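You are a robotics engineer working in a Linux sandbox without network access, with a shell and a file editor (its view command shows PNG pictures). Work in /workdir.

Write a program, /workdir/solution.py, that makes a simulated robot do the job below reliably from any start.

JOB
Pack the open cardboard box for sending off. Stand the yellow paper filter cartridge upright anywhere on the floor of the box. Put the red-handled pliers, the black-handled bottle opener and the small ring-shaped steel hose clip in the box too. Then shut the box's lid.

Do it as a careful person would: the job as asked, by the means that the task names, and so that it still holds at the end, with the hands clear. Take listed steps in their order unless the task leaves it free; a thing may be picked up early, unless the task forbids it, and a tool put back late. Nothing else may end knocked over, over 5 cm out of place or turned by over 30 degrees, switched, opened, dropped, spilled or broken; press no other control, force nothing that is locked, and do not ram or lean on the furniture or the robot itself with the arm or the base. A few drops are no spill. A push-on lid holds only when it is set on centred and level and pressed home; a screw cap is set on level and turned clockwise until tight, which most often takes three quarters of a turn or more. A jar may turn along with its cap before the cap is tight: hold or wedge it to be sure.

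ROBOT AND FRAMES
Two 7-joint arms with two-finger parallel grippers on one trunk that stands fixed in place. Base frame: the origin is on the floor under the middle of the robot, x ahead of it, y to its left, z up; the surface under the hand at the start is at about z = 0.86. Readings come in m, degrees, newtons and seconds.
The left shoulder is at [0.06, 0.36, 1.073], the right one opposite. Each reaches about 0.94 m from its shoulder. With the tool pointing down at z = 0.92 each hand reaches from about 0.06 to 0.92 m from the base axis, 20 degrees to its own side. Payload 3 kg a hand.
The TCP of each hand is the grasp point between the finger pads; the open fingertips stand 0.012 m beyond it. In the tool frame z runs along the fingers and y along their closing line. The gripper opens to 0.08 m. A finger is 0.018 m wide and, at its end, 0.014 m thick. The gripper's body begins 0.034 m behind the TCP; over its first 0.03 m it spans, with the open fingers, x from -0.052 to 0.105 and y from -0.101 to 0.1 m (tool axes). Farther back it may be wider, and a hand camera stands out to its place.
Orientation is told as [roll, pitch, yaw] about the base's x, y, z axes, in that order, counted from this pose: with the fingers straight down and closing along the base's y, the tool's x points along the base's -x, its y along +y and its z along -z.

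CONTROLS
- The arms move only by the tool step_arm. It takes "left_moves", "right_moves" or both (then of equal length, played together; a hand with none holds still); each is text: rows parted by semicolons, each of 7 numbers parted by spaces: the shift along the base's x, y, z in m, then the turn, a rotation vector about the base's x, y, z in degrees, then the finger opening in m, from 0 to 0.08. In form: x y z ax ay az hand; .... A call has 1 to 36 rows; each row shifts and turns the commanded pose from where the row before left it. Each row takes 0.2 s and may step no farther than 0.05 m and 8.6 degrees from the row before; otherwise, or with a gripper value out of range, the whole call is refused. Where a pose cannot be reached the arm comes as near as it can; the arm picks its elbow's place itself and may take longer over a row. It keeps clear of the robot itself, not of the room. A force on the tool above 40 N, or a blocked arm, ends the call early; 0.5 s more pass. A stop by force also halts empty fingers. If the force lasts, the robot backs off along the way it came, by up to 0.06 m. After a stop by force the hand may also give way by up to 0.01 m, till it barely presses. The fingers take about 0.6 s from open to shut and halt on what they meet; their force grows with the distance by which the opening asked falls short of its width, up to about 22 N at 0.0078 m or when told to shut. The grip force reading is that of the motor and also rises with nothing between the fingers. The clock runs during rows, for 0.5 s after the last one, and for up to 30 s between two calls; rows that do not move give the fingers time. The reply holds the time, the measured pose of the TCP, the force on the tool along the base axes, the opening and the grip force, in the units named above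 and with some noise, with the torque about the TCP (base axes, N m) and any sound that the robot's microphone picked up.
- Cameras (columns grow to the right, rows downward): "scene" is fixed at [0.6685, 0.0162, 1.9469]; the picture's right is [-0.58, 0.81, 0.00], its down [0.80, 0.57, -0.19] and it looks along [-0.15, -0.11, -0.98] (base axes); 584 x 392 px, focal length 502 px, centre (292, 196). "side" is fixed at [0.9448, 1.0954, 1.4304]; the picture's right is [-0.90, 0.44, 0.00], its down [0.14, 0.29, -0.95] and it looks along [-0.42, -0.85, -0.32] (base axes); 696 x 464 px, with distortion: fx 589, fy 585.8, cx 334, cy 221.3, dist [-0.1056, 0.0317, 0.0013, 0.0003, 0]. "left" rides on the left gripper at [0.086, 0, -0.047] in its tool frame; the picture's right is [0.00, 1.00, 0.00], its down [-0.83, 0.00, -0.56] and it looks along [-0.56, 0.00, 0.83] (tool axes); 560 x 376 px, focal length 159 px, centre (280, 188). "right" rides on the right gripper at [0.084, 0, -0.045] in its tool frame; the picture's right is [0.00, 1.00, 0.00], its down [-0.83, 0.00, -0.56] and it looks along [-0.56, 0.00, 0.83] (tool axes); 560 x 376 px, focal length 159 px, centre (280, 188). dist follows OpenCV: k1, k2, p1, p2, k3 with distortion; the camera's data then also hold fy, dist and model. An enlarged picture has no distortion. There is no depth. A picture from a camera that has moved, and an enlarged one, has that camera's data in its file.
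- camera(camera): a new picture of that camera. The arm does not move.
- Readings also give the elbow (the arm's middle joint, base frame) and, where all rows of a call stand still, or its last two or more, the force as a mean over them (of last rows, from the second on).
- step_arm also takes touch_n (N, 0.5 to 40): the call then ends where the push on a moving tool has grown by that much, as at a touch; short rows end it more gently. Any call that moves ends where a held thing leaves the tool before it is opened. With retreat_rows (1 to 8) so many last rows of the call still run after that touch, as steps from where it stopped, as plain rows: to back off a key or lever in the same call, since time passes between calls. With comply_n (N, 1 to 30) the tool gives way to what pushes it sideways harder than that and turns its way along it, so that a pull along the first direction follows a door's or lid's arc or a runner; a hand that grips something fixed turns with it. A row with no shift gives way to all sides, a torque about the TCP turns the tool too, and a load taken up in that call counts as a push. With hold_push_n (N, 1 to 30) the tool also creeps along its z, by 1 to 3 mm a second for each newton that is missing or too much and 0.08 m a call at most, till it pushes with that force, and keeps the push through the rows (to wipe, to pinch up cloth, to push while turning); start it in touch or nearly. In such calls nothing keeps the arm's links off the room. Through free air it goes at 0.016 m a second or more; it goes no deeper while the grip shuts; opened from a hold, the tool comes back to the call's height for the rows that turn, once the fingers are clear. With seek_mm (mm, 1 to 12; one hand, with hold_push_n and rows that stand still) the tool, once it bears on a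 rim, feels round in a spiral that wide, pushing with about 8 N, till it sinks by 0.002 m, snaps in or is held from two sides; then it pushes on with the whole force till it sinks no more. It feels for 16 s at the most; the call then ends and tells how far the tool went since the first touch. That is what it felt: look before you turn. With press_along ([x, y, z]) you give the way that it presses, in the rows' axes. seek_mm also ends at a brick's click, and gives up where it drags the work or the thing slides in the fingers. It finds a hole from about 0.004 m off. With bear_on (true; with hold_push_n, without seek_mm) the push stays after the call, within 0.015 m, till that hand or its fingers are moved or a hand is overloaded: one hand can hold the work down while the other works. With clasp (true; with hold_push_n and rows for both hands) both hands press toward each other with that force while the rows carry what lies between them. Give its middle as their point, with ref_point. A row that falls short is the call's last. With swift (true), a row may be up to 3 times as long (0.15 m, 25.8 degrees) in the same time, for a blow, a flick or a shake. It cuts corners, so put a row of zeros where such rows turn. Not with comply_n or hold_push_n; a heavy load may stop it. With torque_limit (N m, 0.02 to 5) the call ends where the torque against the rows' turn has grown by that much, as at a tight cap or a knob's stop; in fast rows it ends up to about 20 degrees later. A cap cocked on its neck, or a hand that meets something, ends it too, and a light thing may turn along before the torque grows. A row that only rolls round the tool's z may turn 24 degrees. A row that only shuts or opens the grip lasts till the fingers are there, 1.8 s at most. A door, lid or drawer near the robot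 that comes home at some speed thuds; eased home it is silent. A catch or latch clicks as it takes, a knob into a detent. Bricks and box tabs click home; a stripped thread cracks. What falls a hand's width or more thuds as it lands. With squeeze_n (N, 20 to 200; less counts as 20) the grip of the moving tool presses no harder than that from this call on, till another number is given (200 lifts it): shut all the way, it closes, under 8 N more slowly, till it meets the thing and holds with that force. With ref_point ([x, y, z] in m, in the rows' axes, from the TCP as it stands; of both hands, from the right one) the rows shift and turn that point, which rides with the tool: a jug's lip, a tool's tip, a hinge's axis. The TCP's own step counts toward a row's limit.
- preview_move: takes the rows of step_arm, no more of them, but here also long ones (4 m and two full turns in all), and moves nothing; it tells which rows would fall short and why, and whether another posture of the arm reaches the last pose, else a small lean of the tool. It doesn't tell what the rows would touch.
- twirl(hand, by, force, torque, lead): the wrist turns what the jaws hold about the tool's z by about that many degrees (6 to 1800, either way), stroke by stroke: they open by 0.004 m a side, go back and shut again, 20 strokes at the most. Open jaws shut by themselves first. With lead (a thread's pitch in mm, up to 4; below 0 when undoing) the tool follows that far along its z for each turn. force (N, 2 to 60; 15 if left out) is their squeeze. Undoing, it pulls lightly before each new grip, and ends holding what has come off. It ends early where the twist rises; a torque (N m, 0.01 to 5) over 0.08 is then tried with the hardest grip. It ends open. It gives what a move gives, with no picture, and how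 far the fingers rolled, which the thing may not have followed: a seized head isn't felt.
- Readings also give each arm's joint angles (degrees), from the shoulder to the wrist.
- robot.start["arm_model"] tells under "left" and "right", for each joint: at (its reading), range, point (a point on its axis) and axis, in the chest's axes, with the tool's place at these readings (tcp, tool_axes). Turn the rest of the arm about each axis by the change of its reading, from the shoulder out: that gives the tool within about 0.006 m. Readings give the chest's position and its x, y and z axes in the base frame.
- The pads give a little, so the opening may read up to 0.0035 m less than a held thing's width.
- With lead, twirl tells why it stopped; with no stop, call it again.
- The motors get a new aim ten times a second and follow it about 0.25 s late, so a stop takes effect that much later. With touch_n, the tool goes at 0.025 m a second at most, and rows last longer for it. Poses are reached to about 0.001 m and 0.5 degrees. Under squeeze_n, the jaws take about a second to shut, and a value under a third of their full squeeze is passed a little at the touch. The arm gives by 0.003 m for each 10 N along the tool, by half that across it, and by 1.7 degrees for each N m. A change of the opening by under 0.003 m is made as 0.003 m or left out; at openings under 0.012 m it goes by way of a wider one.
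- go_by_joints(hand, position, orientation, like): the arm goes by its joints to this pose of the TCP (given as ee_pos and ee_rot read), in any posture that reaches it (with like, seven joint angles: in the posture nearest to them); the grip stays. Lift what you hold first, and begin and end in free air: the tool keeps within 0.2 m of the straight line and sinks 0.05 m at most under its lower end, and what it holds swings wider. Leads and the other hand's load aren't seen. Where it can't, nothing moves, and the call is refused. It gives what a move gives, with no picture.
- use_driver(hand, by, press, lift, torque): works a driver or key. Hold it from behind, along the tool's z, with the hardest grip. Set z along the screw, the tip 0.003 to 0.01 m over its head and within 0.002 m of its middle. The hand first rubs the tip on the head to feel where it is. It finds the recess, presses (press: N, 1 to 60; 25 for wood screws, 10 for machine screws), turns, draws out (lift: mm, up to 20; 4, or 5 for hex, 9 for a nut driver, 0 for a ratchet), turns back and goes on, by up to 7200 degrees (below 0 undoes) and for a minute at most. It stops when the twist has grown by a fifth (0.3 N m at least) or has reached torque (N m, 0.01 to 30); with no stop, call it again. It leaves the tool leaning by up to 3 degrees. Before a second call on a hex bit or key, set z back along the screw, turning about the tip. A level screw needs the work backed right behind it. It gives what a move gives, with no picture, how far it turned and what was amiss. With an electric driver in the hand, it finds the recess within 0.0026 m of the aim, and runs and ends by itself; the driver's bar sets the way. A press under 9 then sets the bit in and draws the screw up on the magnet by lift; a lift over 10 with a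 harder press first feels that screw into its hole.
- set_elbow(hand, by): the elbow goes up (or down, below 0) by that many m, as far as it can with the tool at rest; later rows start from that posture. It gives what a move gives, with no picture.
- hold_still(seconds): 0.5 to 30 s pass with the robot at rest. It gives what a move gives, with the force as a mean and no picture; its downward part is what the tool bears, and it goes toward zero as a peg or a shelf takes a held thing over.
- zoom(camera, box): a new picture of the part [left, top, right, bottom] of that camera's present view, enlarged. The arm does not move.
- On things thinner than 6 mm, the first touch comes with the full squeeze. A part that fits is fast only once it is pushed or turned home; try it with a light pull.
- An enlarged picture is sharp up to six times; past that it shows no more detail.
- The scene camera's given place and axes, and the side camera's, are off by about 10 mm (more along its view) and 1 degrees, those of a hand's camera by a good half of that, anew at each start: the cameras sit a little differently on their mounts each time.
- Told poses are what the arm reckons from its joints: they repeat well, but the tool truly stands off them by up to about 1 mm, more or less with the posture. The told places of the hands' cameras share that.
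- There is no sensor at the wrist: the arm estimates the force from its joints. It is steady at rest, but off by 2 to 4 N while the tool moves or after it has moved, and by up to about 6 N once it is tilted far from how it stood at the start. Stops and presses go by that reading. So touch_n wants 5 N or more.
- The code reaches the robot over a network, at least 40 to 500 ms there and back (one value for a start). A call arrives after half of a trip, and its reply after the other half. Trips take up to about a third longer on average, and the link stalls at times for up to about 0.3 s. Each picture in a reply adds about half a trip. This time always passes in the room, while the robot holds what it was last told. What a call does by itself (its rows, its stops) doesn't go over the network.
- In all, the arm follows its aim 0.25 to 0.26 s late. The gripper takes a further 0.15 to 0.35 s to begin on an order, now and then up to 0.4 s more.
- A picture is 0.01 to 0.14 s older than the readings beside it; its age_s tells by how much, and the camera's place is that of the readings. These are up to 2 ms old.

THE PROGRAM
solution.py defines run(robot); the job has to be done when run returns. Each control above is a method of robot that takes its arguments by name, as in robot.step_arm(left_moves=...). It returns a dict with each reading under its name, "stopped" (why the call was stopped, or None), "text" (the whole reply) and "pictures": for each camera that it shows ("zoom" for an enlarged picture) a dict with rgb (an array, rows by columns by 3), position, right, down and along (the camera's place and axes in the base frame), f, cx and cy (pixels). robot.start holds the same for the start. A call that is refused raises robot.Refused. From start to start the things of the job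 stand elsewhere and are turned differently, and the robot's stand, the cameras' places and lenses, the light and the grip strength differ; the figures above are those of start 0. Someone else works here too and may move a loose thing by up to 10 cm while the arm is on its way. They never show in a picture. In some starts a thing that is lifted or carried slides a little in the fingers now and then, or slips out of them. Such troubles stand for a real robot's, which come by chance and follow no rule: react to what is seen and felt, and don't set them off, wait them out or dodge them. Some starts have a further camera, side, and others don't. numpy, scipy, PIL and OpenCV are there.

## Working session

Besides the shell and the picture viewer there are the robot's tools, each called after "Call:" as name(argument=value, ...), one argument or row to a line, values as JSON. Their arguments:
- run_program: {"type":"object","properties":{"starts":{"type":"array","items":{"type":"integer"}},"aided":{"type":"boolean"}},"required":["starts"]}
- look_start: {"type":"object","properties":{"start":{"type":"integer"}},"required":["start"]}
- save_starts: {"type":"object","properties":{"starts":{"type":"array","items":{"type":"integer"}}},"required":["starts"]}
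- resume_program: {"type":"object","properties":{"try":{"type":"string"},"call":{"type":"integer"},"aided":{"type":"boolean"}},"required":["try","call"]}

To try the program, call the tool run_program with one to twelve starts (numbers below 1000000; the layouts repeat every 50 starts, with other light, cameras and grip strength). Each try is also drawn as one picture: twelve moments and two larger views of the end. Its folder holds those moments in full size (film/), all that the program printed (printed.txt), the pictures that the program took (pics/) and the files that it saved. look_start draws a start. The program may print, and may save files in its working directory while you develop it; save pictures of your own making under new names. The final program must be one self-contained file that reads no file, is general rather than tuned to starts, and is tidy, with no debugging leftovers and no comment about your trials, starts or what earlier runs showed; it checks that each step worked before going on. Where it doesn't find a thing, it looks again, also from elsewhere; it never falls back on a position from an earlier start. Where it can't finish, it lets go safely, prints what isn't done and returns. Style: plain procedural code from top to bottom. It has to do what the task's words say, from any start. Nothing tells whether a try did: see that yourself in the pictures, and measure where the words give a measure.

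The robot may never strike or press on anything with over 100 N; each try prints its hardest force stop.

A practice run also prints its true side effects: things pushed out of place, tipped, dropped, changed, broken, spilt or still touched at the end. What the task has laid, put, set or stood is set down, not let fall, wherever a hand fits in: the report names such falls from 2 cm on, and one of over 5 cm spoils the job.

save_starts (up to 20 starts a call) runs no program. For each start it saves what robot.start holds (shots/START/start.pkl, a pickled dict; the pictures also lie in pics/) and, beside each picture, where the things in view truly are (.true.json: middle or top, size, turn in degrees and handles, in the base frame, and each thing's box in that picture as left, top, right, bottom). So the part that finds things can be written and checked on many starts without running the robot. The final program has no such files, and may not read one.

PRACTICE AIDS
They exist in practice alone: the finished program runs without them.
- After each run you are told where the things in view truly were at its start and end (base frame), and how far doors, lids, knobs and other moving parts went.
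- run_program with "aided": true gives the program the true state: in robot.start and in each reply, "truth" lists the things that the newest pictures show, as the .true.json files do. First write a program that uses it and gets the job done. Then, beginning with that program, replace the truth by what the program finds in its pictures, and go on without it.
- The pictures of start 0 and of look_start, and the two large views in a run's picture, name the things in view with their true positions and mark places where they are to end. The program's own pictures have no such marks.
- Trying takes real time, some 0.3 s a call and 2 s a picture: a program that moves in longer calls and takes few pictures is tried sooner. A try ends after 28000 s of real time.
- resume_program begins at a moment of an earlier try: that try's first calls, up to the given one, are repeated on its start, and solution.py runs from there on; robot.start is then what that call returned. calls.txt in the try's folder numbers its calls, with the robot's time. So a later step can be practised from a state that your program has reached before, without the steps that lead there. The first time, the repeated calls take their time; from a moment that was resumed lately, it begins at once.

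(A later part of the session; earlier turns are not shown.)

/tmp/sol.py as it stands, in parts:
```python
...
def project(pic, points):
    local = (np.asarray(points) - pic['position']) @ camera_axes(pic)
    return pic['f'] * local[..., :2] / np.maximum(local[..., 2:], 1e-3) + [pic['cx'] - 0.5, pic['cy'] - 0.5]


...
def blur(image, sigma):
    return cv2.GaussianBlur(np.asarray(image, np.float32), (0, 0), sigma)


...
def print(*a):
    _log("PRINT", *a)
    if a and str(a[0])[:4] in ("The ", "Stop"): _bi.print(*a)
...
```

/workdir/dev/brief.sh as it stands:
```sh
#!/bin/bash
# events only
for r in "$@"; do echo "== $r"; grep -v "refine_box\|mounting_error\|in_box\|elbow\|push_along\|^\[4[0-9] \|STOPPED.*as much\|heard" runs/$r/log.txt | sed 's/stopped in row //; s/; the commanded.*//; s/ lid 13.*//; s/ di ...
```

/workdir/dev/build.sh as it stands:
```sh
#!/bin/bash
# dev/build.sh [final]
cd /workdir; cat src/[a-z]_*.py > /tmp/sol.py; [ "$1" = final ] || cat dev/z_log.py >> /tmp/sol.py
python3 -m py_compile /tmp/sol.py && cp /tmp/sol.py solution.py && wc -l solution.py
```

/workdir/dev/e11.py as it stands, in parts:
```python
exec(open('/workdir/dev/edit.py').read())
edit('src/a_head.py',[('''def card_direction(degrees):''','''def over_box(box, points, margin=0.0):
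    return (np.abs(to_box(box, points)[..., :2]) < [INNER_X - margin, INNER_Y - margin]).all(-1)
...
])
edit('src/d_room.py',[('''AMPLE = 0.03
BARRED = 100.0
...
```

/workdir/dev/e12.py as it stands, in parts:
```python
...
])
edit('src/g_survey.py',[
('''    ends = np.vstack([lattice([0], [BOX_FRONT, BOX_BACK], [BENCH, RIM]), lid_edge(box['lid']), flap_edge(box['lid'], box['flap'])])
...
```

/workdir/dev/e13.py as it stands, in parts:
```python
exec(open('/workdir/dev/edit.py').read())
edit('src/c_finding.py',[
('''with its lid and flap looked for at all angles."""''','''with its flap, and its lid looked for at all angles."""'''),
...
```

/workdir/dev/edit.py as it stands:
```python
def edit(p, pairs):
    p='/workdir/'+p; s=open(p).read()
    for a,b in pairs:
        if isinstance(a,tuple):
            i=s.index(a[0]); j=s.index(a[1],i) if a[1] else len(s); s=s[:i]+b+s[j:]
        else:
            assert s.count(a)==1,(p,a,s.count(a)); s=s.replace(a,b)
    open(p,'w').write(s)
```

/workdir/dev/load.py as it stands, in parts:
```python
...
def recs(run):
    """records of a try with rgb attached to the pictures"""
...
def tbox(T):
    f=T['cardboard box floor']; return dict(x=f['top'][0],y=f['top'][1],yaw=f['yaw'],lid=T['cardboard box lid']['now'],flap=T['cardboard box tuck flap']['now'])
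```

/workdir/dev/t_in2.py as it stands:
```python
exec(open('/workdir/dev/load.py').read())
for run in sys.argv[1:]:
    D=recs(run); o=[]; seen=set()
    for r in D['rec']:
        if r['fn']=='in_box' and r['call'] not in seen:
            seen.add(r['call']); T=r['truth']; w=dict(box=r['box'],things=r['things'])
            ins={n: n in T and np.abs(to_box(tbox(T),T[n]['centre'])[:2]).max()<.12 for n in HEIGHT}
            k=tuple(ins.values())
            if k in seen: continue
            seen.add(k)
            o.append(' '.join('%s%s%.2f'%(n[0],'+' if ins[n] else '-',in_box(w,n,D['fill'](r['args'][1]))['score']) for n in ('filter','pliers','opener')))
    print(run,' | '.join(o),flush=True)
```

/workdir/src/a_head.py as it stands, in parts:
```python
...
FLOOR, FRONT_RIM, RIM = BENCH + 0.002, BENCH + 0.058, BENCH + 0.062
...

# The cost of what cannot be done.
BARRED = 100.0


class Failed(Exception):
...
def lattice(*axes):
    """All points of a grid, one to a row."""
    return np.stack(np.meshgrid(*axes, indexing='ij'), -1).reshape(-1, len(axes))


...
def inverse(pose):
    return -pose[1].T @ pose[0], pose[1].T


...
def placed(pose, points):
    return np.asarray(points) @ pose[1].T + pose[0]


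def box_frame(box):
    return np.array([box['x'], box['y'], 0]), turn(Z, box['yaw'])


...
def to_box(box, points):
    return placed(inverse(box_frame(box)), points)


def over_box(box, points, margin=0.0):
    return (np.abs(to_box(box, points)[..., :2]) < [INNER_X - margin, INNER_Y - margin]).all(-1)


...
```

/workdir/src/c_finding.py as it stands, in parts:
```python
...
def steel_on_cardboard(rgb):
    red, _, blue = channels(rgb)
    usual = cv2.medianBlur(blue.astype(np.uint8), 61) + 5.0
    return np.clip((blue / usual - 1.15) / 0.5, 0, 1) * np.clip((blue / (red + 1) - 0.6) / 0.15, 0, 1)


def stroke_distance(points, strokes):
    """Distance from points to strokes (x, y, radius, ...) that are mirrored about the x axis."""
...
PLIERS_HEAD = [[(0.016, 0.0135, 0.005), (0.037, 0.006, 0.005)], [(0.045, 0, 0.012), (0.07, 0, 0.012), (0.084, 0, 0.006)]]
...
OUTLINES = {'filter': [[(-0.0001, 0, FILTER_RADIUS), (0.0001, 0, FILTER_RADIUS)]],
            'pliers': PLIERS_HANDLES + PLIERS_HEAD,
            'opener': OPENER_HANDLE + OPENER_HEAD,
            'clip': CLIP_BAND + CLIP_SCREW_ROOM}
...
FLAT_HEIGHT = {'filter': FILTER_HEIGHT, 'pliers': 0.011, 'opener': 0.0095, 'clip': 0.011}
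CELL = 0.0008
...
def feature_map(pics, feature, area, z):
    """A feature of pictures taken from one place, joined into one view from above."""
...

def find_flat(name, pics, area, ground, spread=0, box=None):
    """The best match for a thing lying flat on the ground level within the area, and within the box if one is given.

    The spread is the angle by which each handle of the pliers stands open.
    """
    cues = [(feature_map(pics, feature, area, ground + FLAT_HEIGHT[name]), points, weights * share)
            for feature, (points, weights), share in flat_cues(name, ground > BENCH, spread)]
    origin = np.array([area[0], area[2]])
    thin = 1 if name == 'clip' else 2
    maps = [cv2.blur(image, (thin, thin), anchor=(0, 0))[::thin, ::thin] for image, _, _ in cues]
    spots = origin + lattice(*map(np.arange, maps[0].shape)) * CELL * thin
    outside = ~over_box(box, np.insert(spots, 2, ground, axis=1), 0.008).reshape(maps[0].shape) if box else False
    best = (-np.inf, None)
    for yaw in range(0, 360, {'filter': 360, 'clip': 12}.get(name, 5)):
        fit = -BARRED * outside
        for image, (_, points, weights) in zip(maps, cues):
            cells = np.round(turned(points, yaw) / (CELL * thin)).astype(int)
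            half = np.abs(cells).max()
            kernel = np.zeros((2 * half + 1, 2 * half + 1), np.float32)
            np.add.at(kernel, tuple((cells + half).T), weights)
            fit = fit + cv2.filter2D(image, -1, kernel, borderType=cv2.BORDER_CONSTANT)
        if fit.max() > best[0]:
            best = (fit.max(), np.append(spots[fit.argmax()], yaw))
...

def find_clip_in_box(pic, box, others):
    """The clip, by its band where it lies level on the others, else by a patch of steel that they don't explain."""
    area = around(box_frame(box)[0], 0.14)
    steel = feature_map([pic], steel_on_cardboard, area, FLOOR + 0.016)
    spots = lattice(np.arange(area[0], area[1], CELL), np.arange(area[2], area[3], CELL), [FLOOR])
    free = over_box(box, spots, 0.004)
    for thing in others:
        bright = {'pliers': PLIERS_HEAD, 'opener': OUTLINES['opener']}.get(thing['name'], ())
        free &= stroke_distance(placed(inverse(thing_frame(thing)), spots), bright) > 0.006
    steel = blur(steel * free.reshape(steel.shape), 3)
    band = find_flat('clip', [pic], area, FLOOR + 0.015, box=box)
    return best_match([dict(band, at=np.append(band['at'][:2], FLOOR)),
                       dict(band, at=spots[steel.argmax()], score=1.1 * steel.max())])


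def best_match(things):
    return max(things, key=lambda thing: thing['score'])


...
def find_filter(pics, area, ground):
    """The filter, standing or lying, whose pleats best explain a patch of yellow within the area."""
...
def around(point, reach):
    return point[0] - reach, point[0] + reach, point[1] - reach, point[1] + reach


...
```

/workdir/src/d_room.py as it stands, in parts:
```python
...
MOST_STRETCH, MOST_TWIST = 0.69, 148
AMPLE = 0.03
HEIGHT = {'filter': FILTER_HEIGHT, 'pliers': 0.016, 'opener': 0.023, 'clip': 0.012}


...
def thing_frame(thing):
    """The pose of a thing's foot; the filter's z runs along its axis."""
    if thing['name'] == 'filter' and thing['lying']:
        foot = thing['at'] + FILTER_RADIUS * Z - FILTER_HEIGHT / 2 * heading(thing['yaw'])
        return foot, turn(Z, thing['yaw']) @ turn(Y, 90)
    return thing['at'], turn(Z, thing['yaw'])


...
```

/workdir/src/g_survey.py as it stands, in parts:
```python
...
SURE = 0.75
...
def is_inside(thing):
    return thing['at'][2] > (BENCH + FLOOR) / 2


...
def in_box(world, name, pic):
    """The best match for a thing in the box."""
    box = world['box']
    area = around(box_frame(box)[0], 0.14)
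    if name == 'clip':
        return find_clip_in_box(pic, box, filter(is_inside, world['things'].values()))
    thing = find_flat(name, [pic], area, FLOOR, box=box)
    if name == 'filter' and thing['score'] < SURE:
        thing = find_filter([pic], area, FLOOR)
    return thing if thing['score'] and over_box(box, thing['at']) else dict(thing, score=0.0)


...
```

View /workdir/dev/m.png

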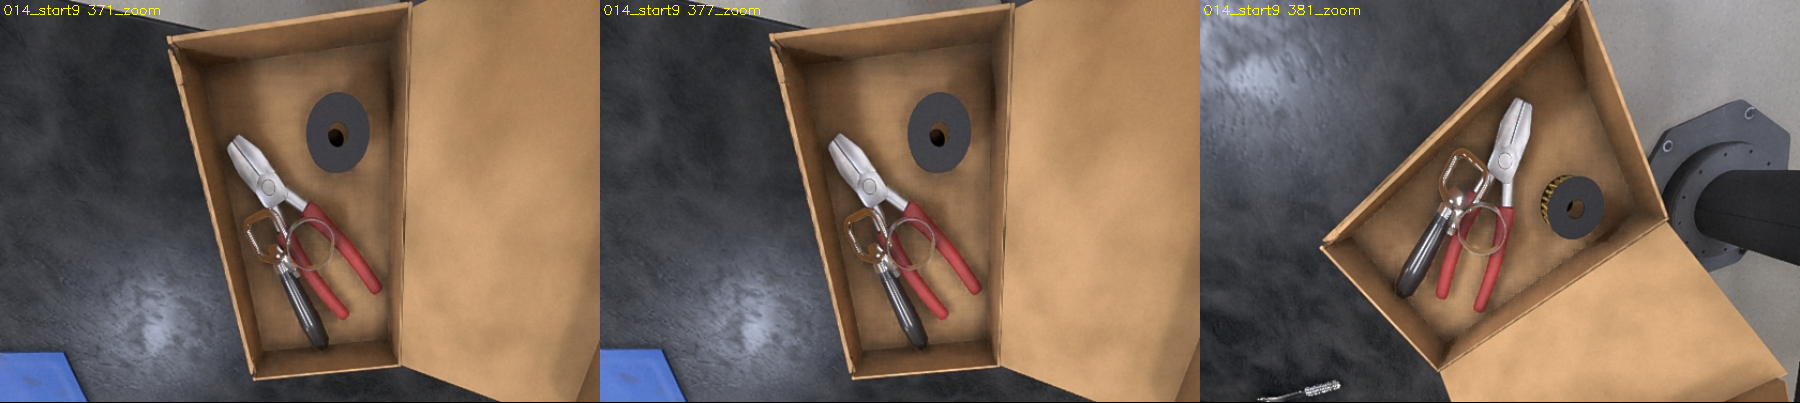

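```bash
cd /workdir; cat > dev/e14.py <<'E'
exec(open('/workdir/dev/edit.py').read())
edit('src/c_finding.py',[
('''def find_flat(name, pics, area, ground, spread=0, box=None):
    """The best match for a thing lying flat on the ground level within the area, and within the box if one is given.
''','''def find_flat(name, pics, area, ground, spread=0, free=True):
    """The best match for a thing lying flat on the ground level within the free cells of the area.
'''),
("ground + FLAT_HEIGHT[name]), points, weights * share)","ground + FLAT_HEIGHT[name]) * free, points, weights * share)"),
('''    outside = ~over_box(box, np.insert(spots, 2, ground, axis=1), 0.008).reshape(maps[0].shape) if box else False
''',''),
("fit = -BARRED * outside","fit = 0"),
(('def find_clip_in_box','def best_match'),'''def floor_area(box):
    return around(box_frame(box)[0], 0.14)


def free_floor(box, others=()):
    """The cells of the floor area that are in the box and clear of the bright parts of these other things."""
    area = floor_area(box)
    xs, ys = np.arange(area[0], area[1], CELL), np.arange(area[2], area[3], CELL)
    spots = lattice(xs, ys, [FLOOR])
    free = over_box(box, spots, 0.003)
    for thing in others:
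        bright = {'pliers': PLIERS_HEAD, 'opener': OUTLINES['opener']}.get(thing['name'], ())
        free &= stroke_distance(placed(inverse(thing_frame(thing)), spots), bright) > 0.006
    return free.reshape(len(xs), len(ys))


def find_clip_in_box(pic, box, others):
    """The clip, by its band where it lies level on the others, else by a patch of steel that they don't explain."""
    area = floor_area(box)
    steel = blur(feature_map([pic], steel_on_cardboard, area, FLOOR + 0.016) * free_floor(box, others), 3)
    patch = np.array(area[::2]) + CELL * np.array(np.unravel_index(steel.argmax(), steel.shape))
    band = find_flat('clip', [pic], area, FLOOR + 0.015, free=free_floor(box))
    return best_match([dict(band, at=np.append(band['at'][:2], FLOOR)),
                       dict(band, at=np.append(patch, FLOOR), score=1.1 * steel.max())])


''')])
edit('src/g_survey.py',[(('''    box = world['box']
    area = around(box_frame(box)[0], 0.14)''','''    return thing if thing['score'] and over_box(box'''),'''    box = world['box']
    others = [thing for thing in world['things'].values() if is_inside(thing) and thing['name'] != name]
    if name == 'clip':
        return find_clip_in_box(pic, box, others)
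    thing = find_flat(name, [pic], floor_area(box), FLOOR, free=free_floor(box, others * (name == 'opener')))
    if name == 'filter' and thing['score'] < SURE:
        thing = find_filter([pic], floor_area(box), FLOOR)
''')])
edit('src/a_head.py',[('''
# The cost of what cannot be done.
BARRED = 100.0
''','')])
edit('src/d_room.py',[('''AMPLE = 0.03
''','''AMPLE = 0.03
BARRED = 100.0
''')])
E
python3 dev/e14.py; sed -i "s/for n in ('filter','pliers','opener')/for n in HEIGHT/" dev/t_in2.py; (python3 dev/t_in2.py 013_start4 013_start9 013_start0 014_start{9,6,7} & python3 dev/t_in2.py 013_start3 013_start5 013_start8 014_start{2,10,11}; wait); dev/build.sh
```

```text
013_start3 f+1.00 p-0.00 o-0.25 c-0.20 | f+1.00 p+0.93 o-0.24 c-0.23 | f+1.00 p+0.87 o+0.70 c-0.26 | f+1.00 p+0.83 o+0.70 c+0.55
013_start4 f+1.00 p-0.00 o-0.24 c-0.17 | f+1.00 p+0.92 o-0.24 c-0.21 | f+1.00 p+0.87 o+0.59 c-0.25 | f+1.00 p+0.81 o+0.59 c+0.89
013_start9 f+1.00 p-0.00 o-0.25 c-0.05 | f+1.00 p+0.92 o-0.26 c-0.22 | f+1.00 p+0.87 o+0.70 c-0.28
013_start5 f+1.00 p-0.00 o-0.00 c-0.27 | f+1.00 p+0.92 o-0.24 c-0.25 | f+1.00 p+0.92 o+0.64 c-0.85 | f+1.00 p+0.90 o+0.64 c+0.74
013_start0 f+1.00 p-0.00 o-0.26 c-0.19 | f+1.00 p+0.89 o-0.26 c-0.24 | f+1.00 p+0.85 o+0.69 c-0.25 | f+1.00 p+0.77 o+0.71 c+1.03
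013_start8 f+0.99 p-0.00 o-0.25 c-0.13 | f+0.99 p+0.93 o-0.25 c-0.21 | f+0.99 p+0.86 o+0.65 c-0.31 | f+0.99 p+0.83 o+0.67 c+0.80
014_start9 f+1.00 p-0.00 o-0.26 c-0.05 | f+1.00 p+0.92 o-0.25 c-0.21 | f+1.00 p+0.87 o+0.69 c-0.26 | f+1.00 p+0.83 o+0.70 c+0.51
014_start2 f+1.00 p-0.00 o-0.25 c-0.10 | f+1.00 p+0.91 o-0.25 c-0.20 | f+1.00 p+0.87 o+0.66 c-0.28 | f+1.00 p+0.81 o+0.64 c+0.74
014_start6 f+1.00 p-0.00 o-0.25 c-0.56 | f+1.00 p+0.91 o-0.24 c-0.48 | f+1.00 p+0.87 o+0.72 c-0.58 | f+1.00 p+0.73 o+0.73 c+1.05
014_start10 f+1.00 p-0.00 o-0.26 c-0.04 | f+1.00 p+0.90 o-0.27 c-0.20 | f+1.00 p+0.88 o+0.69 c-0.25 | f+1.00 p+0.82 o+0.70 c+1.06
014_start7 f+1.00 p-0.00 o-0.26 c-0.08 | f+1.00 p+0.90 o-0.26 c-0.20 | f+1.00 p+0.86 o+0.70 c-0.27 | f+1.00 p+0.70 o+0.67 c+1.00
014_start11 f+1.00 p-0.00 o-0.24 c-0.18 | f+1.00 p+0.92 o-0.24 c-0.21 | f+1.00 p+0.88 o+0.66 c-0.27 | f+1.00 p+0.77 o+0.66 c+0.98
1714 solution.py
```

```bash
cd /workdir; cat > dev/t_c3.py <<'E'
exec(open('/workdir/dev/load.py').read())
ims=[]
for run in sys.argv[1:]:
    D=recs(run); seen=set()
    for r in D['rec']:
        if r['fn']=='in_box' and r['call'] not in seen and 'clip' in r['truth']:
            seen.add(r['call'])
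            T=r['truth']; inb=np.abs(to_box(tbox(T),T['clip']['centre'])[:2]).max()<.12
            if inb: continue
            pic=D['fill'](r['args'][1]); f=in_box(dict(box=r['box'],things=r['things']),'clip',pic)
            if f['score']<.45: continue
            print(run,r['call'],f['score'],to_box(r['box'],f['at'])*1000,[(t['name'],round(t['score'],2)) for t in r['things'].values() if is_inside(t)])
            im=pic['rgb'][...,::-1].copy(); p=project(pic,f['at']+[0,0,.016]).astype(int); cv2.circle(im,tuple(map(int,p)),18,(0,255,0),1)
            ims.append(cv2.resize(im,(600,int(600*im.shape[0]/im.shape[1]))))
ims=ims[:6]
h=max(i.shape[0] for i in ims); ims=[np.pad(i,((0,h-i.shape[0]),(0,0),(0,0))) for i in ims]
while len(ims)%3: ims.append(ims[0]*0)
cv2.imwrite('/workdir/dev/m.png',np.vstack([np.hstack(ims[i:i+3]) for i in range(0,len(ims),3)]))
E
python3 dev/t_c3.py 013_start5 014_start6
```

```text
013_start5 159 0.85093945 [-24.  -45.6 862. ] [('filter', 1.0), ('pliers', 0.92), ('opener', 1.0)]
014_start6 78 0.5593001 [ 73.4  46.7 862. ] [('filter', 1.0)]
014_start6 148 0.4831203 [ 75.3  46.2 862. ] [('filter', 1.0), ('pliers', 1.0)]
014_start6 207 0.58039594 [ 76.1  46.3 862. ] [('filter', 1.0), ('pliers', 0.91), ('opener', 1.0)]
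```

View /workdir/dev/m.png

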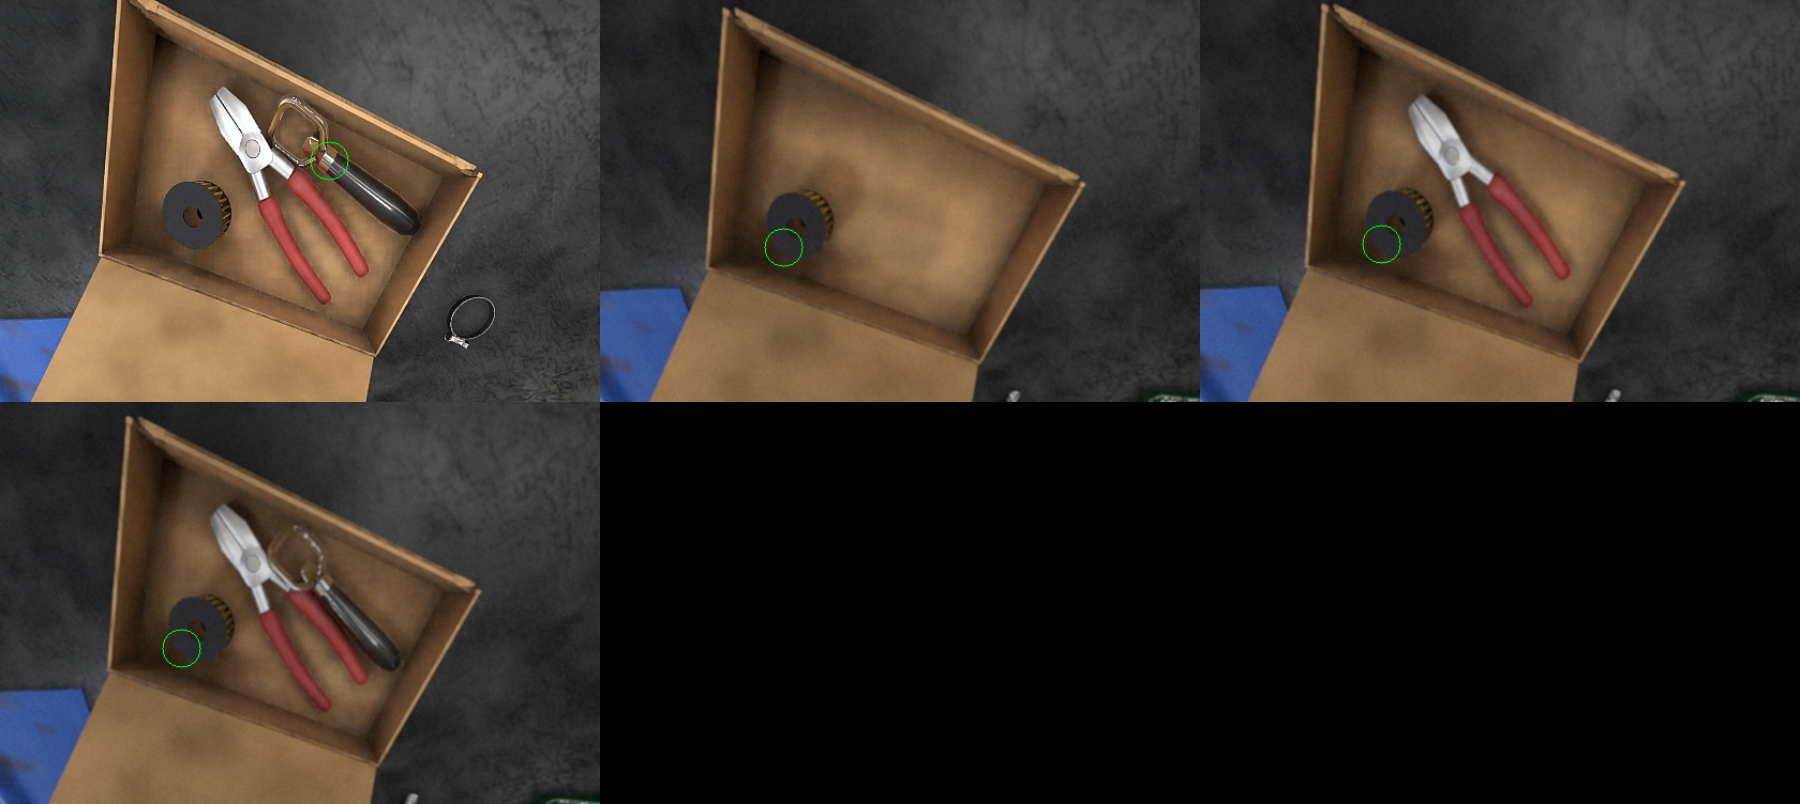

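```bash
cd /workdir; cat > dev/e15.py <<'E'
exec(open('/workdir/dev/edit.py').read())
edit('src/c_finding.py',[("usual = cv2.medianBlur(blue.astype(np.uint8), 61) + 5.0","usual = np.maximum(cv2.medianBlur(blue.astype(np.uint8), 61) + 5.0, 65)")])
E
python3 dev/e15.py; (python3 dev/t_in2.py 013_start4 013_start0 014_start{9,6,7} & python3 dev/t_in2.py 013_start3 013_start8 014_start{2,10,11}; wait) | sed 's/f[+-][0-9.]* p[+-][0-9.]* o[+-][0-9.]* //g'; dev/build.sh
```

```text
013_start4 c-0.17 | c-0.21 | c-0.25 | c+0.81
013_start3 c-0.20 | c-0.23 | c-0.26 | c+0.43
013_start0 c-0.07 | c-0.20 | c-0.25 | c+1.02
013_start8 c-0.13 | c-0.21 | c-0.31 | c+0.80
014_start9 c-0.05 | c-0.21 | c-0.26 | c+0.51
014_start2 c-0.10 | c-0.20 | c-0.28 | c+0.64
014_start6 c-0.10 | c-0.20 | c-0.33 | c+1.03
014_start10 c-0.04 | c-0.20 | c-0.25 | c+1.04
014_start7 c-0.08 | c-0.20 | c-0.27 | c+1.00
014_start11 c-0.18 | c-0.21 | c-0.27 | c+0.96
1714 solution.py
```

Call:
run_program(
  starts=[7,12,13,14,15,16,17,18],
  aided=true,
)

```text
start 7: the program ran to its end; ended at 468 s after 278 calls; force stops 0; side effects: hose clip was let fall 3 cm into its place; picture: runs/015_start7/film.png
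truly, at the start (base frame, m): new filter element middle [0.546, 0.138, 0.885], turned -108.0 degrees; cardboard box top [0.597, -0.27, 0.862], turned -4.0 degrees; pliers middle [0.49, 0.357, 0.868], turned 108.0 degrees; bottle opener middle [0.592, 0.383, 0.872], turned 84.0 degrees; hose clip middle [0.657, 0.187, 0.866], turned 105.0 degrees; cardboard box lid middle [0.605, -0.154, 0.977], turned to 130.1 degrees (shut 0.0, open 170.0); cardboard box tuck flap middle [0.607, -0.115, 1.048], turned to 59.0 degrees (shut 0.0, open 100.0); cardboard box front flap middle [0.592, -0.343, 0.89], turned to 0.0 degrees (shut 0.0, open 88.0); cardboard box middle [0.597, -0.27, 0.891], turned -4.0 degrees; breaker bar head middle [0.776, 0.211, 0.866], turned to -0.0 degrees (shut 0.0, open 90.0); breaker bar middle [0.775, 0.146, 0.867], turned 89.0 degrees; long extension bar middle [0.785, 0.154, 0.866], turned -174.0 degrees; medium extension bar middle [0.795, 0.175, 0.866], turned 163.0 degrees; ratchet middle [0.804, 0.169, 0.871], turned -89.0 degrees; ratchet reversing dial middle [0.811, 0.124, 0.875], turned to 25.0 degrees (shut -25.0, open 25.0); socket tin middle [0.798, 0.15, 0.869], turned -90.0 degrees
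truly, at the end (base frame, m): new filter element middle [0.546, -0.238, 0.887], turned -108.0 degrees; cardboard box top [0.597, -0.27, 0.862], turned -4.0 degrees; pliers middle [0.6, -0.272, 0.87], turned -151.0 degrees; bottle opener middle [0.639, -0.301, 0.88], turned -162.0 degrees; hose clip middle [0.699, 0.216, 0.879], turned -170.0 degrees; cardboard box lid middle [0.597, -0.268, 0.924], turned to -0.0 degrees (shut 0.0, open 170.0)
truly, parts that move: cardboard box lid turns from 0 (shut) to 170 (open) degrees: 130.1 at the start, -0 to 130.2 on the way, -0 at the end; cardboard box tuck flap turns from 0 (shut) to 100 (open) degrees: 59 at the start, 59 to 100 on the way, 100 at the end; cardboard box front flap turns from 0 (shut) to 88 (open) degrees: 0 at the start, 0 to 0 on the way, -0 at the end; breaker bar head turns from 0 (shut) to 90 (open) degrees: -0 at the start, -0 to -0 on the way, -0 at the end; ratchet reversing dial turns from -25 (shut) to 25 (open) degrees: 25 at the start, 25 to 25 on the way, 25 at the end; ratchet drive square turns from 0 (shut) to 360 (open) degrees: -0 at the start, -0 to -0 on the way, -0 at the end; bit ratchet drive socket turns from 0 (shut) to 360 (open) degrees: 0 at the start, 0 to 0 on the way, 0 at the end
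The box is packed and shut.

start 12: the program ran to its end; ended at 528 s after 308 calls; force stops 0; side effects: none; picture: runs/015_start12/film.png
truly, at the start (base frame, m): new filter element middle [0.447, 0.176, 0.885], turned 180.0 degrees; cardboard box top [0.628, -0.067, 0.862], turned 89.0 degrees; pliers middle [0.503, 0.406, 0.868], turned -103.0 degrees; bottle opener middle [0.632, 0.132, 0.872], turned -48.0 degrees; hose clip middle [0.484, -0.005, 0.866], turned 138.0 degrees; cardboard box lid middle [0.512, -0.066, 0.977], turned to 130.1 degrees (shut 0.0, open 170.0); cardboard box tuck flap middle [0.473, -0.067, 1.048], turned to 59.0 degrees (shut 0.0, open 100.0); cardboard box middle [0.628, -0.067, 0.891], turned 89.0 degrees; cardboard box front flap middle [0.701, -0.068, 0.89], turned to 0.0 degrees (shut 0.0, open 88.0)
truly, at the end (base frame, m): new filter element middle [0.606, -0.004, 0.887], turned 38.0 degrees; cardboard box top [0.628, -0.067, 0.862], turned 89.0 degrees; pliers middle [0.643, -0.071, 0.87], turned 57.0 degrees; bottle opener middle [0.659, -0.106, 0.876], turned 69.0 degrees; hose clip middle [0.61, -0.094, 0.882], turned -60.0 degrees; cardboard box lid middle [0.626, -0.067, 0.924], turned to -0.0 degrees (shut 0.0, open 170.0)
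truly, parts that move: cardboard box lid turns from 0 (shut) to 170 (open) degrees: 130.1 at the start, -0 to 130.3 on the way, -0 at the end; cardboard box tuck flap turns from 0 (shut) to 100 (open) degrees: 59 at the start, 59 to 100 on the way, 100 at the end; cardboard box front flap turns from 0 (shut) to 88 (open) degrees: 0 at the start, 0 to 0 on the way, 0 at the end; ratchet drive square turns from 0 (shut) to 360 (open) degrees: -0 at the start, -0 to -0 on the way, -0 at the end; breaker bar head turns from 0 (shut) to 90 (open) degrees: -0 at the start, -0 to -0 on the way, -0 at the end; bit ratchet drive socket turns from 0 (shut) to 360 (open) degrees: 0 at the start, 0 to 0 on the way, 0 at the end
The box is packed and shut.

start 13: the program ran to its end; ended at 735 s after 405 calls; force stops 0; side effects: none; picture: runs/015_start13/film.png
truly, at the start (base frame, m): new filter element middle [0.543, 0.268, 0.885], turned 72.0 degrees; cardboard box top [0.567, -0.247, 0.862], turned 36.0 degrees; pliers middle [0.469, 0.222, 0.868], turned 86.0 degrees; bottle opener middle [0.672, 0.07, 0.872], turned 172.0 degrees; hose clip middle [0.535, 0.104, 0.866], turned -13.0 degrees; cardboard box lid middle [0.498, -0.153, 0.977], turned to 130.1 degrees (shut 0.0, open 170.0); cardboard box tuck flap middle [0.474, -0.123, 1.048], turned to 59.0 degrees (shut 0.0, open 100.0); breaker bar head middle [0.776, 0.111, 0.866], turned to -0.0 degrees (shut 0.0, open 90.0); parts tray middle [0.75, 0.335, 0.87], turned -94.0 degrees; cardboard box front flap middle [0.61, -0.306, 0.89], turned to 0.0 degrees (shut 0.0, open 88.0); cardboard box middle [0.567, -0.247, 0.891], turned 36.0 degrees; long extension bar middle [0.785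, 0.054, 0.866], turned -174.0 degrees; 13 mm socket middle [0.82, 0.12, 0.873], turned -82.0 degrees; medium extension bar middle [0.795, 0.075, 0.866], turned 163.0 degrees; breaker bar middle [0.775, 0.046, 0.867], turned 89.0 degrees; 12 mm socket middle [0.821, 0.102, 0.873], turned -65.0 degrees
truly, at the end (base frame, m): new filter element middle [0.503, -0.266, 0.887], turned -137.0 degrees; pliers middle [0.565, -0.251, 0.87], turned -113.0 degrees; bottle opener middle [0.618, -0.242, 0.876], turned -121.0 degrees; hose clip middle [0.624, -0.258, 0.879], turned -8.0 degrees; cardboard box lid middle [0.566, -0.246, 0.924], turned to -0.0 degrees (shut 0.0, open 170.0)
truly, parts that move: cardboard box lid turns from 0 (shut) to 170 (open) degrees: 130.1 at the start, -0 to 130.2 on the way, -0 at the end; cardboard box tuck flap turns from 0 (shut) to 100 (open) degrees: 59 at the start, 59 to 100 on the way, 100 at the end; breaker bar head turns from 0 (shut) to 90 (open) degrees: -0 at the start, -0 to -0 on the way, -0 at the end; cardboard box front flap turns from 0 (shut) to 88 (open) degrees: 0 at the start, 0 to 0 on the way, 0 at the end; ratchet drive square turns from 0 (shut) to 360 (open) degrees: -0 at the start, -0 to -0 on the way, -0 at the end; bit ratchet drive socket turns from 0 (shut) to 360 (open) degrees: 0 at the start, 0 to 0 on the way, 0 at the end
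The box is packed and shut.

start 14: the program ran to its end; ended at 443 s after 281 calls; force stops 0; side effects: none; picture: runs/015_start14/film.png
truly, at the start (base frame, m): new filter element middle [0.511, 0.123, 0.885], turned -164.0 degrees; cardboard box top [0.574, -0.283, 0.862], turned -163.0 degrees; pliers middle [0.571, 0.343, 0.868], turned -29.0 degrees; bottle opener middle [0.671, 0.105, 0.872], turned 143.0 degrees; hose clip middle [0.662, -0.027, 0.866], turned 52.0 degrees; cardboard box lid middle [0.608, -0.394, 0.977], turned to 130.1 degrees (shut 0.0, open 170.0); cardboard box tuck flap middle [0.622, -0.431, 1.048], turned to 59.0 degrees (shut 0.0, open 100.0); cardboard box middle [0.574, -0.283, 0.891], turned -163.0 degrees; cardboard box front flap middle [0.552, -0.213, 0.89], turned to 0.0 degrees (shut 0.0, open 88.0); breaker bar head middle [0.776, 0.112, 0.866], turned to -0.0 degrees (shut 0.0, open 90.0)
truly, at the end (base frame, m): new filter element middle [0.639, -0.285, 0.887], turned 48.0 degrees; cardboard box top [0.574, -0.283, 0.862], turned -163.0 degrees; pliers middle [0.574, -0.28, 0.87], turned 48.0 degrees; bottle opener middle [0.529, -0.266, 0.878], turned 42.0 degrees; hose clip middle [0.548, -0.301, 0.882], turned -125.0 degrees; cardboard box lid middle [0.575, -0.285, 0.924], turned to -0.0 degrees (shut 0.0, open 170.0)
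truly, parts that move: cardboard box lid turns from 0 (shut) to 170 (open) degrees: 130.1 at the start, -0 to 130.2 on the way, -0 at the end; cardboard box tuck flap turns from 0 (shut) to 100 (open) degrees: 59 at the start, 59 to 100 on the way, 100 at the end; cardboard box front flap turns from 0 (shut) to 88 (open) degrees: 0 at the start, 0 to 0 on the way, -0 at the end; breaker bar head turns from 0 (shut) to 90 (open) degrees: -0 at the start, -0 to -0 on the way, -0 at the end; ratchet drive square turns from 0 (shut) to 360 (open) degrees: -0 at the start, -0 to -0 on the way, -0 at the end; bit ratchet drive socket turns from 0 (shut) to 360 (open) degrees: 0 at the start, 0 to 0 on the way, 0 at the end; ratchet reversing dial turns from -25 (shut) to 25 (open) degrees: 25 at the start, 25 to 25 on the way, 25 at the end
The box is packed and shut.

start 15: the program ran to its end; ended at 460 s after 252 calls; force stops 0; side effects: none; picture: runs/015_start15/film.png
truly, at the start (base frame, m): new filter element middle [0.467, 0.088, 0.885], turned -109.0 degrees; cardboard box top [0.553, -0.156, 0.862], turned 107.0 degrees; pliers middle [0.539, 0.386, 0.868], turned -91.0 degrees; bottle opener middle [0.588, 0.223, 0.872], turned 44.0 degrees; hose clip middle [0.64, 0.079, 0.866], turned -115.0 degrees; cardboard box lid middle [0.442, -0.191, 0.977], turned to 130.1 degrees (shut 0.0, open 170.0); cardboard box tuck flap middle [0.406, -0.204, 1.048], turned to 59.0 degrees (shut 0.0, open 100.0); cardboard box front flap middle [0.623, -0.134, 0.89], turned to 0.0 degrees (shut 0.0, open 88.0); cardboard box middle [0.553, -0.156, 0.891], turned 107.0 degrees
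truly, at the end (base frame, m): new filter element middle [0.514, -0.101, 0.887], turned -44.0 degrees; cardboard box top [0.553, -0.156, 0.862], turned 107.0 degrees; pliers middle [0.568, -0.153, 0.87], turned 78.0 degrees; bottle opener middle [0.593, -0.187, 0.875], turned 86.0 degrees; hose clip middle [0.548, -0.18, 0.876], turned 145.0 degrees; cardboard box lid middle [0.551, -0.157, 0.924], turned to -0.0 degrees (shut 0.0, open 170.0)
truly, parts that move: cardboard box lid turns from 0 (shut) to 170 (open) degrees: 130.1 at the start, -0 to 130.4 on the way, -0 at the end; cardboard box tuck flap turns from 0 (shut) to 100 (open) degrees: 59 at the start, 59 to 100 on the way, 100 at the end; cardboard box front flap turns from 0 (shut) to 88 (open) degrees: 0 at the start, 0 to 0 on the way, 0 at the end; breaker bar head turns from 0 (shut) to 90 (open) degrees: -0 at the start, -0 to -0 on the way, -0 at the end; ratchet drive square turns from 0 (shut) to 360 (open) degrees: -0 at the start, -0 to -0 on the way, -0 at the end; bit ratchet drive socket turns from 0 (shut) to 360 (open) degrees: 0 at the start, 0 to 0 on the way, 0 at the end
The box is packed and shut.

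start 16: the program ran to its end; ended at 469 s after 291 calls; force stops 1, the hardest at 40 N; side effects: none; picture: runs/015_start16/film.png
truly, at the start (base frame, m): new filter element middle [0.5, 0.074, 0.885], turned -133.0 degrees; cardboard box top [0.594, -0.331, 0.862], turned -88.0 degrees; pliers middle [0.537, 0.408, 0.868], turned 154.0 degrees; bottle opener middle [0.612, 0.245, 0.872], turned 36.0 degrees; hose clip middle [0.668, -0.136, 0.866], turned -22.0 degrees; cardboard box lid middle [0.71, -0.327, 0.977], turned to 130.1 degrees (shut 0.0, open 170.0); cardboard box front flap middle [0.521, -0.334, 0.89], turned to 0.0 degrees (shut 0.0, open 88.0); cardboard box tuck flap middle [0.749, -0.324, 1.048], turned to 59.0 degrees (shut 0.0, open 100.0); cardboard box middle [0.594, -0.331, 0.891], turned -88.0 degrees; breaker bar middle [0.775, 0.096, 0.867], turned 89.0 degrees; long extension bar middle [0.785, 0.104, 0.866], turned -174.0 degrees
truly, at the end (base frame, m): new filter element middle [0.617, -0.39, 0.887], turned 139.0 degrees; cardboard box top [0.594, -0.331, 0.862], turned -88.0 degrees; pliers middle [0.592, -0.333, 0.87], turned -119.0 degrees; bottle opener middle [0.562, -0.293, 0.876], turned -110.0 degrees; hose clip middle [0.612, -0.305, 0.881], turned 67.0 degrees; cardboard box lid middle [0.596, -0.331, 0.924], turned to -0.0 degrees (shut 0.0, open 170.0); cardboard box tuck flap middle [0.53, -0.332, 0.905], turned to 100.0 degrees (shut 0.0, open 100.0); cardboard box front flap middle [0.521, -0.334, 0.89], turned to -0.0 degrees (shut 0.0, open 88.0)
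truly, parts that move: cardboard box lid turns from 0 (shut) to 170 (open) degrees: 130.1 at the start, -0 to 130.7 on the way, -0 at the end; cardboard box front flap turns from 0 (shut) to 88 (open) degrees: 0 at the start, 0 to 0 on the way, -0 at the end; cardboard box tuck flap turns from 0 (shut) to 100 (open) degrees: 59 at the start, 59 to 100 on the way, 100 at the end; breaker bar head turns from 0 (shut) to 90 (open) degrees: -0 at the start, -0 to -0 on the way, -0 at the end; ratchet drive square turns from 0 (shut) to 360 (open) degrees: -0 at the start, -0 to -0 on the way, -0 at the end; bit ratchet drive socket turns from 0 (shut) to 360 (open) degrees: 0 at the start, 0 to 0 on the way, 0 at the end; torque tester spindle turns from 0 (shut) to 12 (open) degrees: 0 at the start, 0 to 0 on the way, 0 at the end; socket tin lid turns from 0 (shut) to 129 (open) degrees: 129 at the start, 129 to 129 on the way, 129 at the end
The box is packed and shut.

start 17: the program ran to its end; ended at 401 s after 249 calls; force stops 0; side effects: none; picture: runs/015_start17/film.png
truly, at the start (base frame, m): new filter element middle [0.431, 0.099, 0.885], turned 133.0 degrees; cardboard box top [0.502, -0.289, 0.862], turned 56.0 degrees; pliers middle [0.446, 0.235, 0.868], turned 75.0 degrees; bottle opener middle [0.626, 0.249, 0.872], turned 173.0 degrees; hose clip middle [0.635, 0.046, 0.866], turned 120.0 degrees; cardboard box lid middle [0.406, -0.223, 0.977], turned to 130.1 degrees (shut 0.0, open 170.0); cardboard box tuck flap middle [0.373, -0.203, 1.048], turned to 59.0 degrees (shut 0.0, open 100.0); cardboard box front flap middle [0.562, -0.33, 0.89], turned to 0.0 degrees (shut 0.0, open 88.0); cardboard box middle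 [0.502, -0.289, 0.891], turned 56.0 degrees; breaker bar middle [0.725, 0.096, 0.867], turned 89.0 degrees; long extension bar middle [0.735, 0.104, 0.866], turned -174.0 degrees; ratchet drive square middle [0.746, 0.073, 0.87], turned to -0.0 degrees (shut 0.0, open 360.0); short extension bar middle [0.743, 0.043, 0.867], turned 4.0 degrees; medium extension bar middle [0.745, 0.125, 0.866], turned 163.0 degrees; ratchet middle [0.754, 0.12, 0.871], turned -89.0 degrees; socket tin middle [0.748, 0.1, 0.869], turned -90.0 degrees
truly, at the end (base frame, m): new filter element middle [0.45, -0.329, 0.887], turned 45.0 degrees; cardboard box top [0.504, -0.29, 0.862], turned 55.0 degrees; pliers middle [0.502, -0.294, 0.87], turned -93.0 degrees; bottle opener middle [0.548, -0.272, 0.876], turned -103.0 degrees; hose clip middle [0.545, -0.262, 0.889], turned 119.0 degrees; cardboard box lid middle [0.502, -0.289, 0.924], turned to -0.0 degrees (shut 0.0, open 170.0); cardboard box tuck flap middle [0.556, -0.327, 0.905], turned to 100.0 degrees (shut 0.0, open 100.0)
truly, parts that move: cardboard box lid turns from 0 (shut) to 170 (open) degrees: 130.1 at the start, -0 to 130.7 on the way, -0 at the end; cardboard box tuck flap turns from 0 (shut) to 100 (open) degrees: 59 at the start, 59 to 100 on the way, 100 at the end; cardboard box front flap turns from 0 (shut) to 88 (open) degrees: 0 at the start, 0 to 0 on the way, 0 at the end; ratchet drive square turns from 0 (shut) to 360 (open) degrees: -0 at the start, -0 to -0 on the way, -0 at the end; breaker bar head turns from 0 (shut) to 90 (open) degrees: -0 at the start, -0 to -0 on the way, -0 at the end; ratchet reversing dial turns from -25 (shut) to 25 (open) degrees: 25 at the start, 25 to 25 on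 the way, 25 at the end; bit ratchet drive socket turns from 0 (shut) to 360 (open) degrees: 0 at the start, 0 to 0 on the way, 0 at the end
The box is packed and shut.

start 18: the program ran to its end; ended at 620 s after 316 calls; force stops 0; side effects: none; picture: runs/015_start18/film.png
truly, at the start (base frame, m): new filter element middle [0.52, 0.115, 0.885], turned 103.0 degrees; cardboard box top [0.587, -0.125, 0.862], turned 36.0 degrees; pliers middle [0.587, 0.322, 0.868], turned 12.0 degrees; bottle opener middle [0.714, 0.226, 0.872], turned -13.0 degrees; hose clip middle [0.586, 0.047, 0.866], turned 74.0 degrees; cardboard box lid middle [0.518, -0.031, 0.977], turned to 130.1 degrees (shut 0.0, open 170.0); cardboard box tuck flap middle [0.494, -0.001, 1.048], turned to 59.0 degrees (shut 0.0, open 100.0); cardboard box front flap middle [0.63, -0.184, 0.89], turned to 0.0 degrees (shut 0.0, open 88.0); cardboard box middle [0.587, -0.125, 0.891], turned 36.0 degrees; parts tray middle [0.8, 0.385, 0.87], turned -94.0 degrees; breaker bar head middle [0.826, 0.161, 0.866], turned to -0.0 degrees (shut 0.0, open 90.0)
truly, at the end (base frame, m): new filter element middle [0.534, -0.179, 0.887], turned -85.0 degrees; cardboard box top [0.597, -0.165, 0.862], turned 31.0 degrees; pliers middle [0.598, -0.166, 0.87], turned -117.0 degrees; bottle opener middle [0.643, -0.178, 0.877], turned -133.0 degrees; hose clip middle [0.619, -0.158, 0.881], turned -3.0 degrees; cardboard box lid middle [0.596, -0.164, 0.924], turned to -0.0 degrees (shut 0.0, open 170.0)
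truly, parts that move: cardboard box lid turns from 0 (shut) to 170 (open) degrees: 130.1 at the start, -0 to 149.7 on the way, -0 at the end; cardboard box tuck flap turns from 0 (shut) to 100 (open) degrees: 59 at the start, 59 to 100 on the way, 100 at the end; cardboard box front flap turns from 0 (shut) to 88 (open) degrees: 0 at the start, 0 to 0 on the way, -0 at the end; breaker bar head turns from 0 (shut) to 90 (open) degrees: -0 at the start, -0 to -0 on the way, -0 at the end; ratchet drive square turns from 0 (shut) to 360 (open) degrees: -0 at the start, -0 to -0 on the way, -0 at the end; ratchet reversing dial turns from -25 (shut) to 25 (open) degrees: 25 at the start, 25 to 25 on the way, 25 at the end; bit ratchet drive socket turns from 0 (shut) to 360 (open) degrees: 0 at the start, 0 to 0 on the way, 0 at the end
The box is packed and shut.
```

```bash
cd /workdir; dev/brief.sh 015_start7 | tail -16; grep "in_box clip" runs/015_start7/log.txt; dev/brief.sh 015_start18; grep -B3 -A3 "passed its limit" runs/015_start16/log.txt | cut -c1-200
```

```text
[174 292s] approach opener right True cost 1.6 lean 0 open 0.055
[181 308s]   held opener off [-4  0  0] yaw 0 tilt 6 op 0.0191 F 20.8 z 1.119
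[183 311s]   held opener off [-4  0  0] yaw 0 tilt 6 op 0.019 F 20.7 z 0.995
[186 313s]   held opener off [-4  0  0] yaw 0 tilt 6 op 0.019 F 21.5 z 0.967
[188 316s]   held opener off [-4  0  0] yaw 1 tilt 6 op 0.019 F 20.9 z 0.909
[190 318s]   held opener off [-4  0  0] yaw 1 tilt 6 op 0.019 F 20.3 z 0.895
[193 322s] release f[-53  27  25]/-104/t0 p[ 8 -9  8]/-147/t1 o[ 44 -29  18]/-157/t58
[208 345s] close_look clip 0.83 err [-0.2 -0.8] 10 tilt 0
[211 349s] close_look clip 0.73 err [-0.7 -0.8] 9 tilt 0
[211 349s] approach clip left False cost 2.0 lean 0 open 0.079
[216 357s] STOPPED 5 (left hand): the held thing left the tool
[216 357s]   held clip off [ 44  34 -57] yaw 0 tilt 91 op 0.0304 F 0.0 z 0.945
[216 357s] PRINT the clip slipped out of the fingers
[221 361s] on_bench clip 0.26 err [113.    3.4] -87 tilt 91
[276 462s] PRINT The box is packed and shut.
[278 468s] END f[-53  28  25]/-104/t0 p[ 7 -8  8]/-147/t1 o[ 44 -28  18]/-158/t58 lid -0.0 flap 100.0 front -0.0 real 789
[226 371s] in_box clip 0.56 err [-114.5 -528.2] 43 tilt 91
== 015_start18
[56 126s] close_look filter 0.97 err [ 0.9 -0.8] -0 tilt 0
[59 129s] close_look filter 0.84 err [-0.6  0.2] -0 tilt 0
[59 129s] approach filter right True cost 0.7 lean 25 open 0.078
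[78 164s] release f[-61  21  25]/-116/t0
[86 179s] close_look pliers 0.91 err [-0.5 -0.6] 0 tilt 1
[89 183s] close_look pliers 0.87 err [ 0.2 -0.8] 0 tilt 1
[89 183s] approach pliers left True cost 1.5 lean 0 open 0.080
[108 218s] release f[-61  21  25]/-116/t0 p[ 5 -7  8]/-147/t1
[118 244s] close_look opener 0.52 err [-5.2 -6.3] 7 tilt 0
[121 248s] close_look opener 0.38 err [-7.9 -9.8] 12 tilt 0
[121 248s] approach opener left True cost 2.0 lean 0 open 0.055
[126 255s]   held opener off [ 5 -3  0] yaw -2 tilt 19 op 0.0198 F 31.0 z 0.948
[128 264s]   held opener off [ 5 -2  0] yaw -3 tilt 14 op 0.0198 F 31.2 z 1.060
[130 267s]   held opener off [ 5 -2  0] yaw -2 tilt 13 op 0.0198 F 30.8 z 0.996
[134 272s]   held opener off [ 5 -2  0] yaw -2 tilt 13 op 0.0198 F 31.0 z 0.966
[136 275s]   held opener off [ 5 -1  0] yaw -3 tilt 13 op 0.0198 F 31.4 z 0.909
[138 277s]   held opener off [ 5 -2  0] yaw -2 tilt 13 op 0.0198 F 31.1 z 0.896
[141 281s] release f[-61  21  25]/-116/t0 p[ 4 -7  8]/-147/t1 o[ 33 -34  15]/-164/t25
[158 316s] close_look clip 0.82 err [-0.8  1.1] -5 tilt 0
[161 324s] close_look clip 0.36 err [-1.2  2.7] 16 tilt 0
[161 324s] approach clip left False cost 5.6 lean 28 open 0.079
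[177 351s] release f[-61  21  25]/-116/t0 p[ 5 -7  8]/-147/t1 o[ 33 -34  15]/-164/t25 lid 149.7 flap 59.0 front 0.0
[180 359s] close_look clip 0.87 err [ 0.5 -0.4] 2 tilt 0
[183 366s] close_look clip 0.87 err [ 0.7 -0.5] 10 tilt 0
[186 371s] close_look clip 0.76 err [ 0.6 -0.5] -1 tilt 0
[186 371s] approach clip left True cost 2.8 lean 28 open 0.079
[191 380s] PRINT there is no room for the clip in the box
[202 394s] release f[-61  21  25]/-116/t0 p[ 5 -7  8]/-147/t1 o[ 33 -34  15]/-164/t25 lid 149.7 flap 59.0 front 0.0
[205 399s] close_look clip 0.89 err [-0.3 -0.5] 6 tilt 0
[208 403s] close_look clip 0.80 err [-0.7 -0.5] 17 tilt 0
[208 403s] approach clip left True cost 2.8 lean 28 open 0.079
[218 425s] PRINT there is no room for the clip in the box
[231 449s] release f[-61  21  25]/-116/t0 p[ 5 -7  8]/-147/t1 o[ 33 -34  15]/-164/t25 lid 149.7 flap 59.0 front 0.0
[236 466s] close_look clip 0.84 err [ 0.5 -1.5] 6 tilt 0
[239 471s] close_look clip 0.69 err [ 1.1 -1.7] -4 tilt 0
[239 471s] approach clip right True cost 3.7 lean 0 open 0.079
[258 505s] release f[-61  21  25]/-116/t0 p[ 5 -7  8]/-147/t1 o[ 33 -34  15]/-164/t24 c[26  0 19]/-124/t24 lid 149.7 flap 59.
[313 613s] PRINT The box is packed and shut.
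[316 620s] END f[-61  20  25]/-116/t0 p[ 5 -8  8]/-148/t1 o[ 33 -35  15]/-164/t24 c[26 -1 19]/-124/t24 lid -0.0 flap 100.0 fr
[141 231s] refine_box box 0.966 lid 132.2 flap 63 err [-1.   1.2] -0.1 true lid 130.1 flap 59.0 front -0.0 at 0.594 -0.331 -88.0
[143 233s]   held pliers off [ 1 15 -1] yaw -0 tilt 174 op 0.0484 F 33.7 z 0.966
[145 237s]   held pliers off [ 1 15  0] yaw -0 tilt 174 op 0.0484 F 33.1 z 0.908
[147 239s] STOPPED stopped in row 5 (right hand): the force on the tool passed its limit at 40 N (the readings are from after the stop); the commanded pose is now the me
[147 239s]   held pliers off [ 1 16  0] yaw -0 tilt 175 op 0.0484 F 33.5 z 0.896
[150 243s] release f[60 21 25]/-133/t0 p[6 5 8]/-31/t179 lid 130.6 flap 59.0 front 0.0
[153 246s] refine_box box 0.965 lid 132.2 flap 63 err [-0.7  0.6] 0.1 true lid 130.6 flap 59.0 front 0.0 at 0.594 -0.331 -88.0
```

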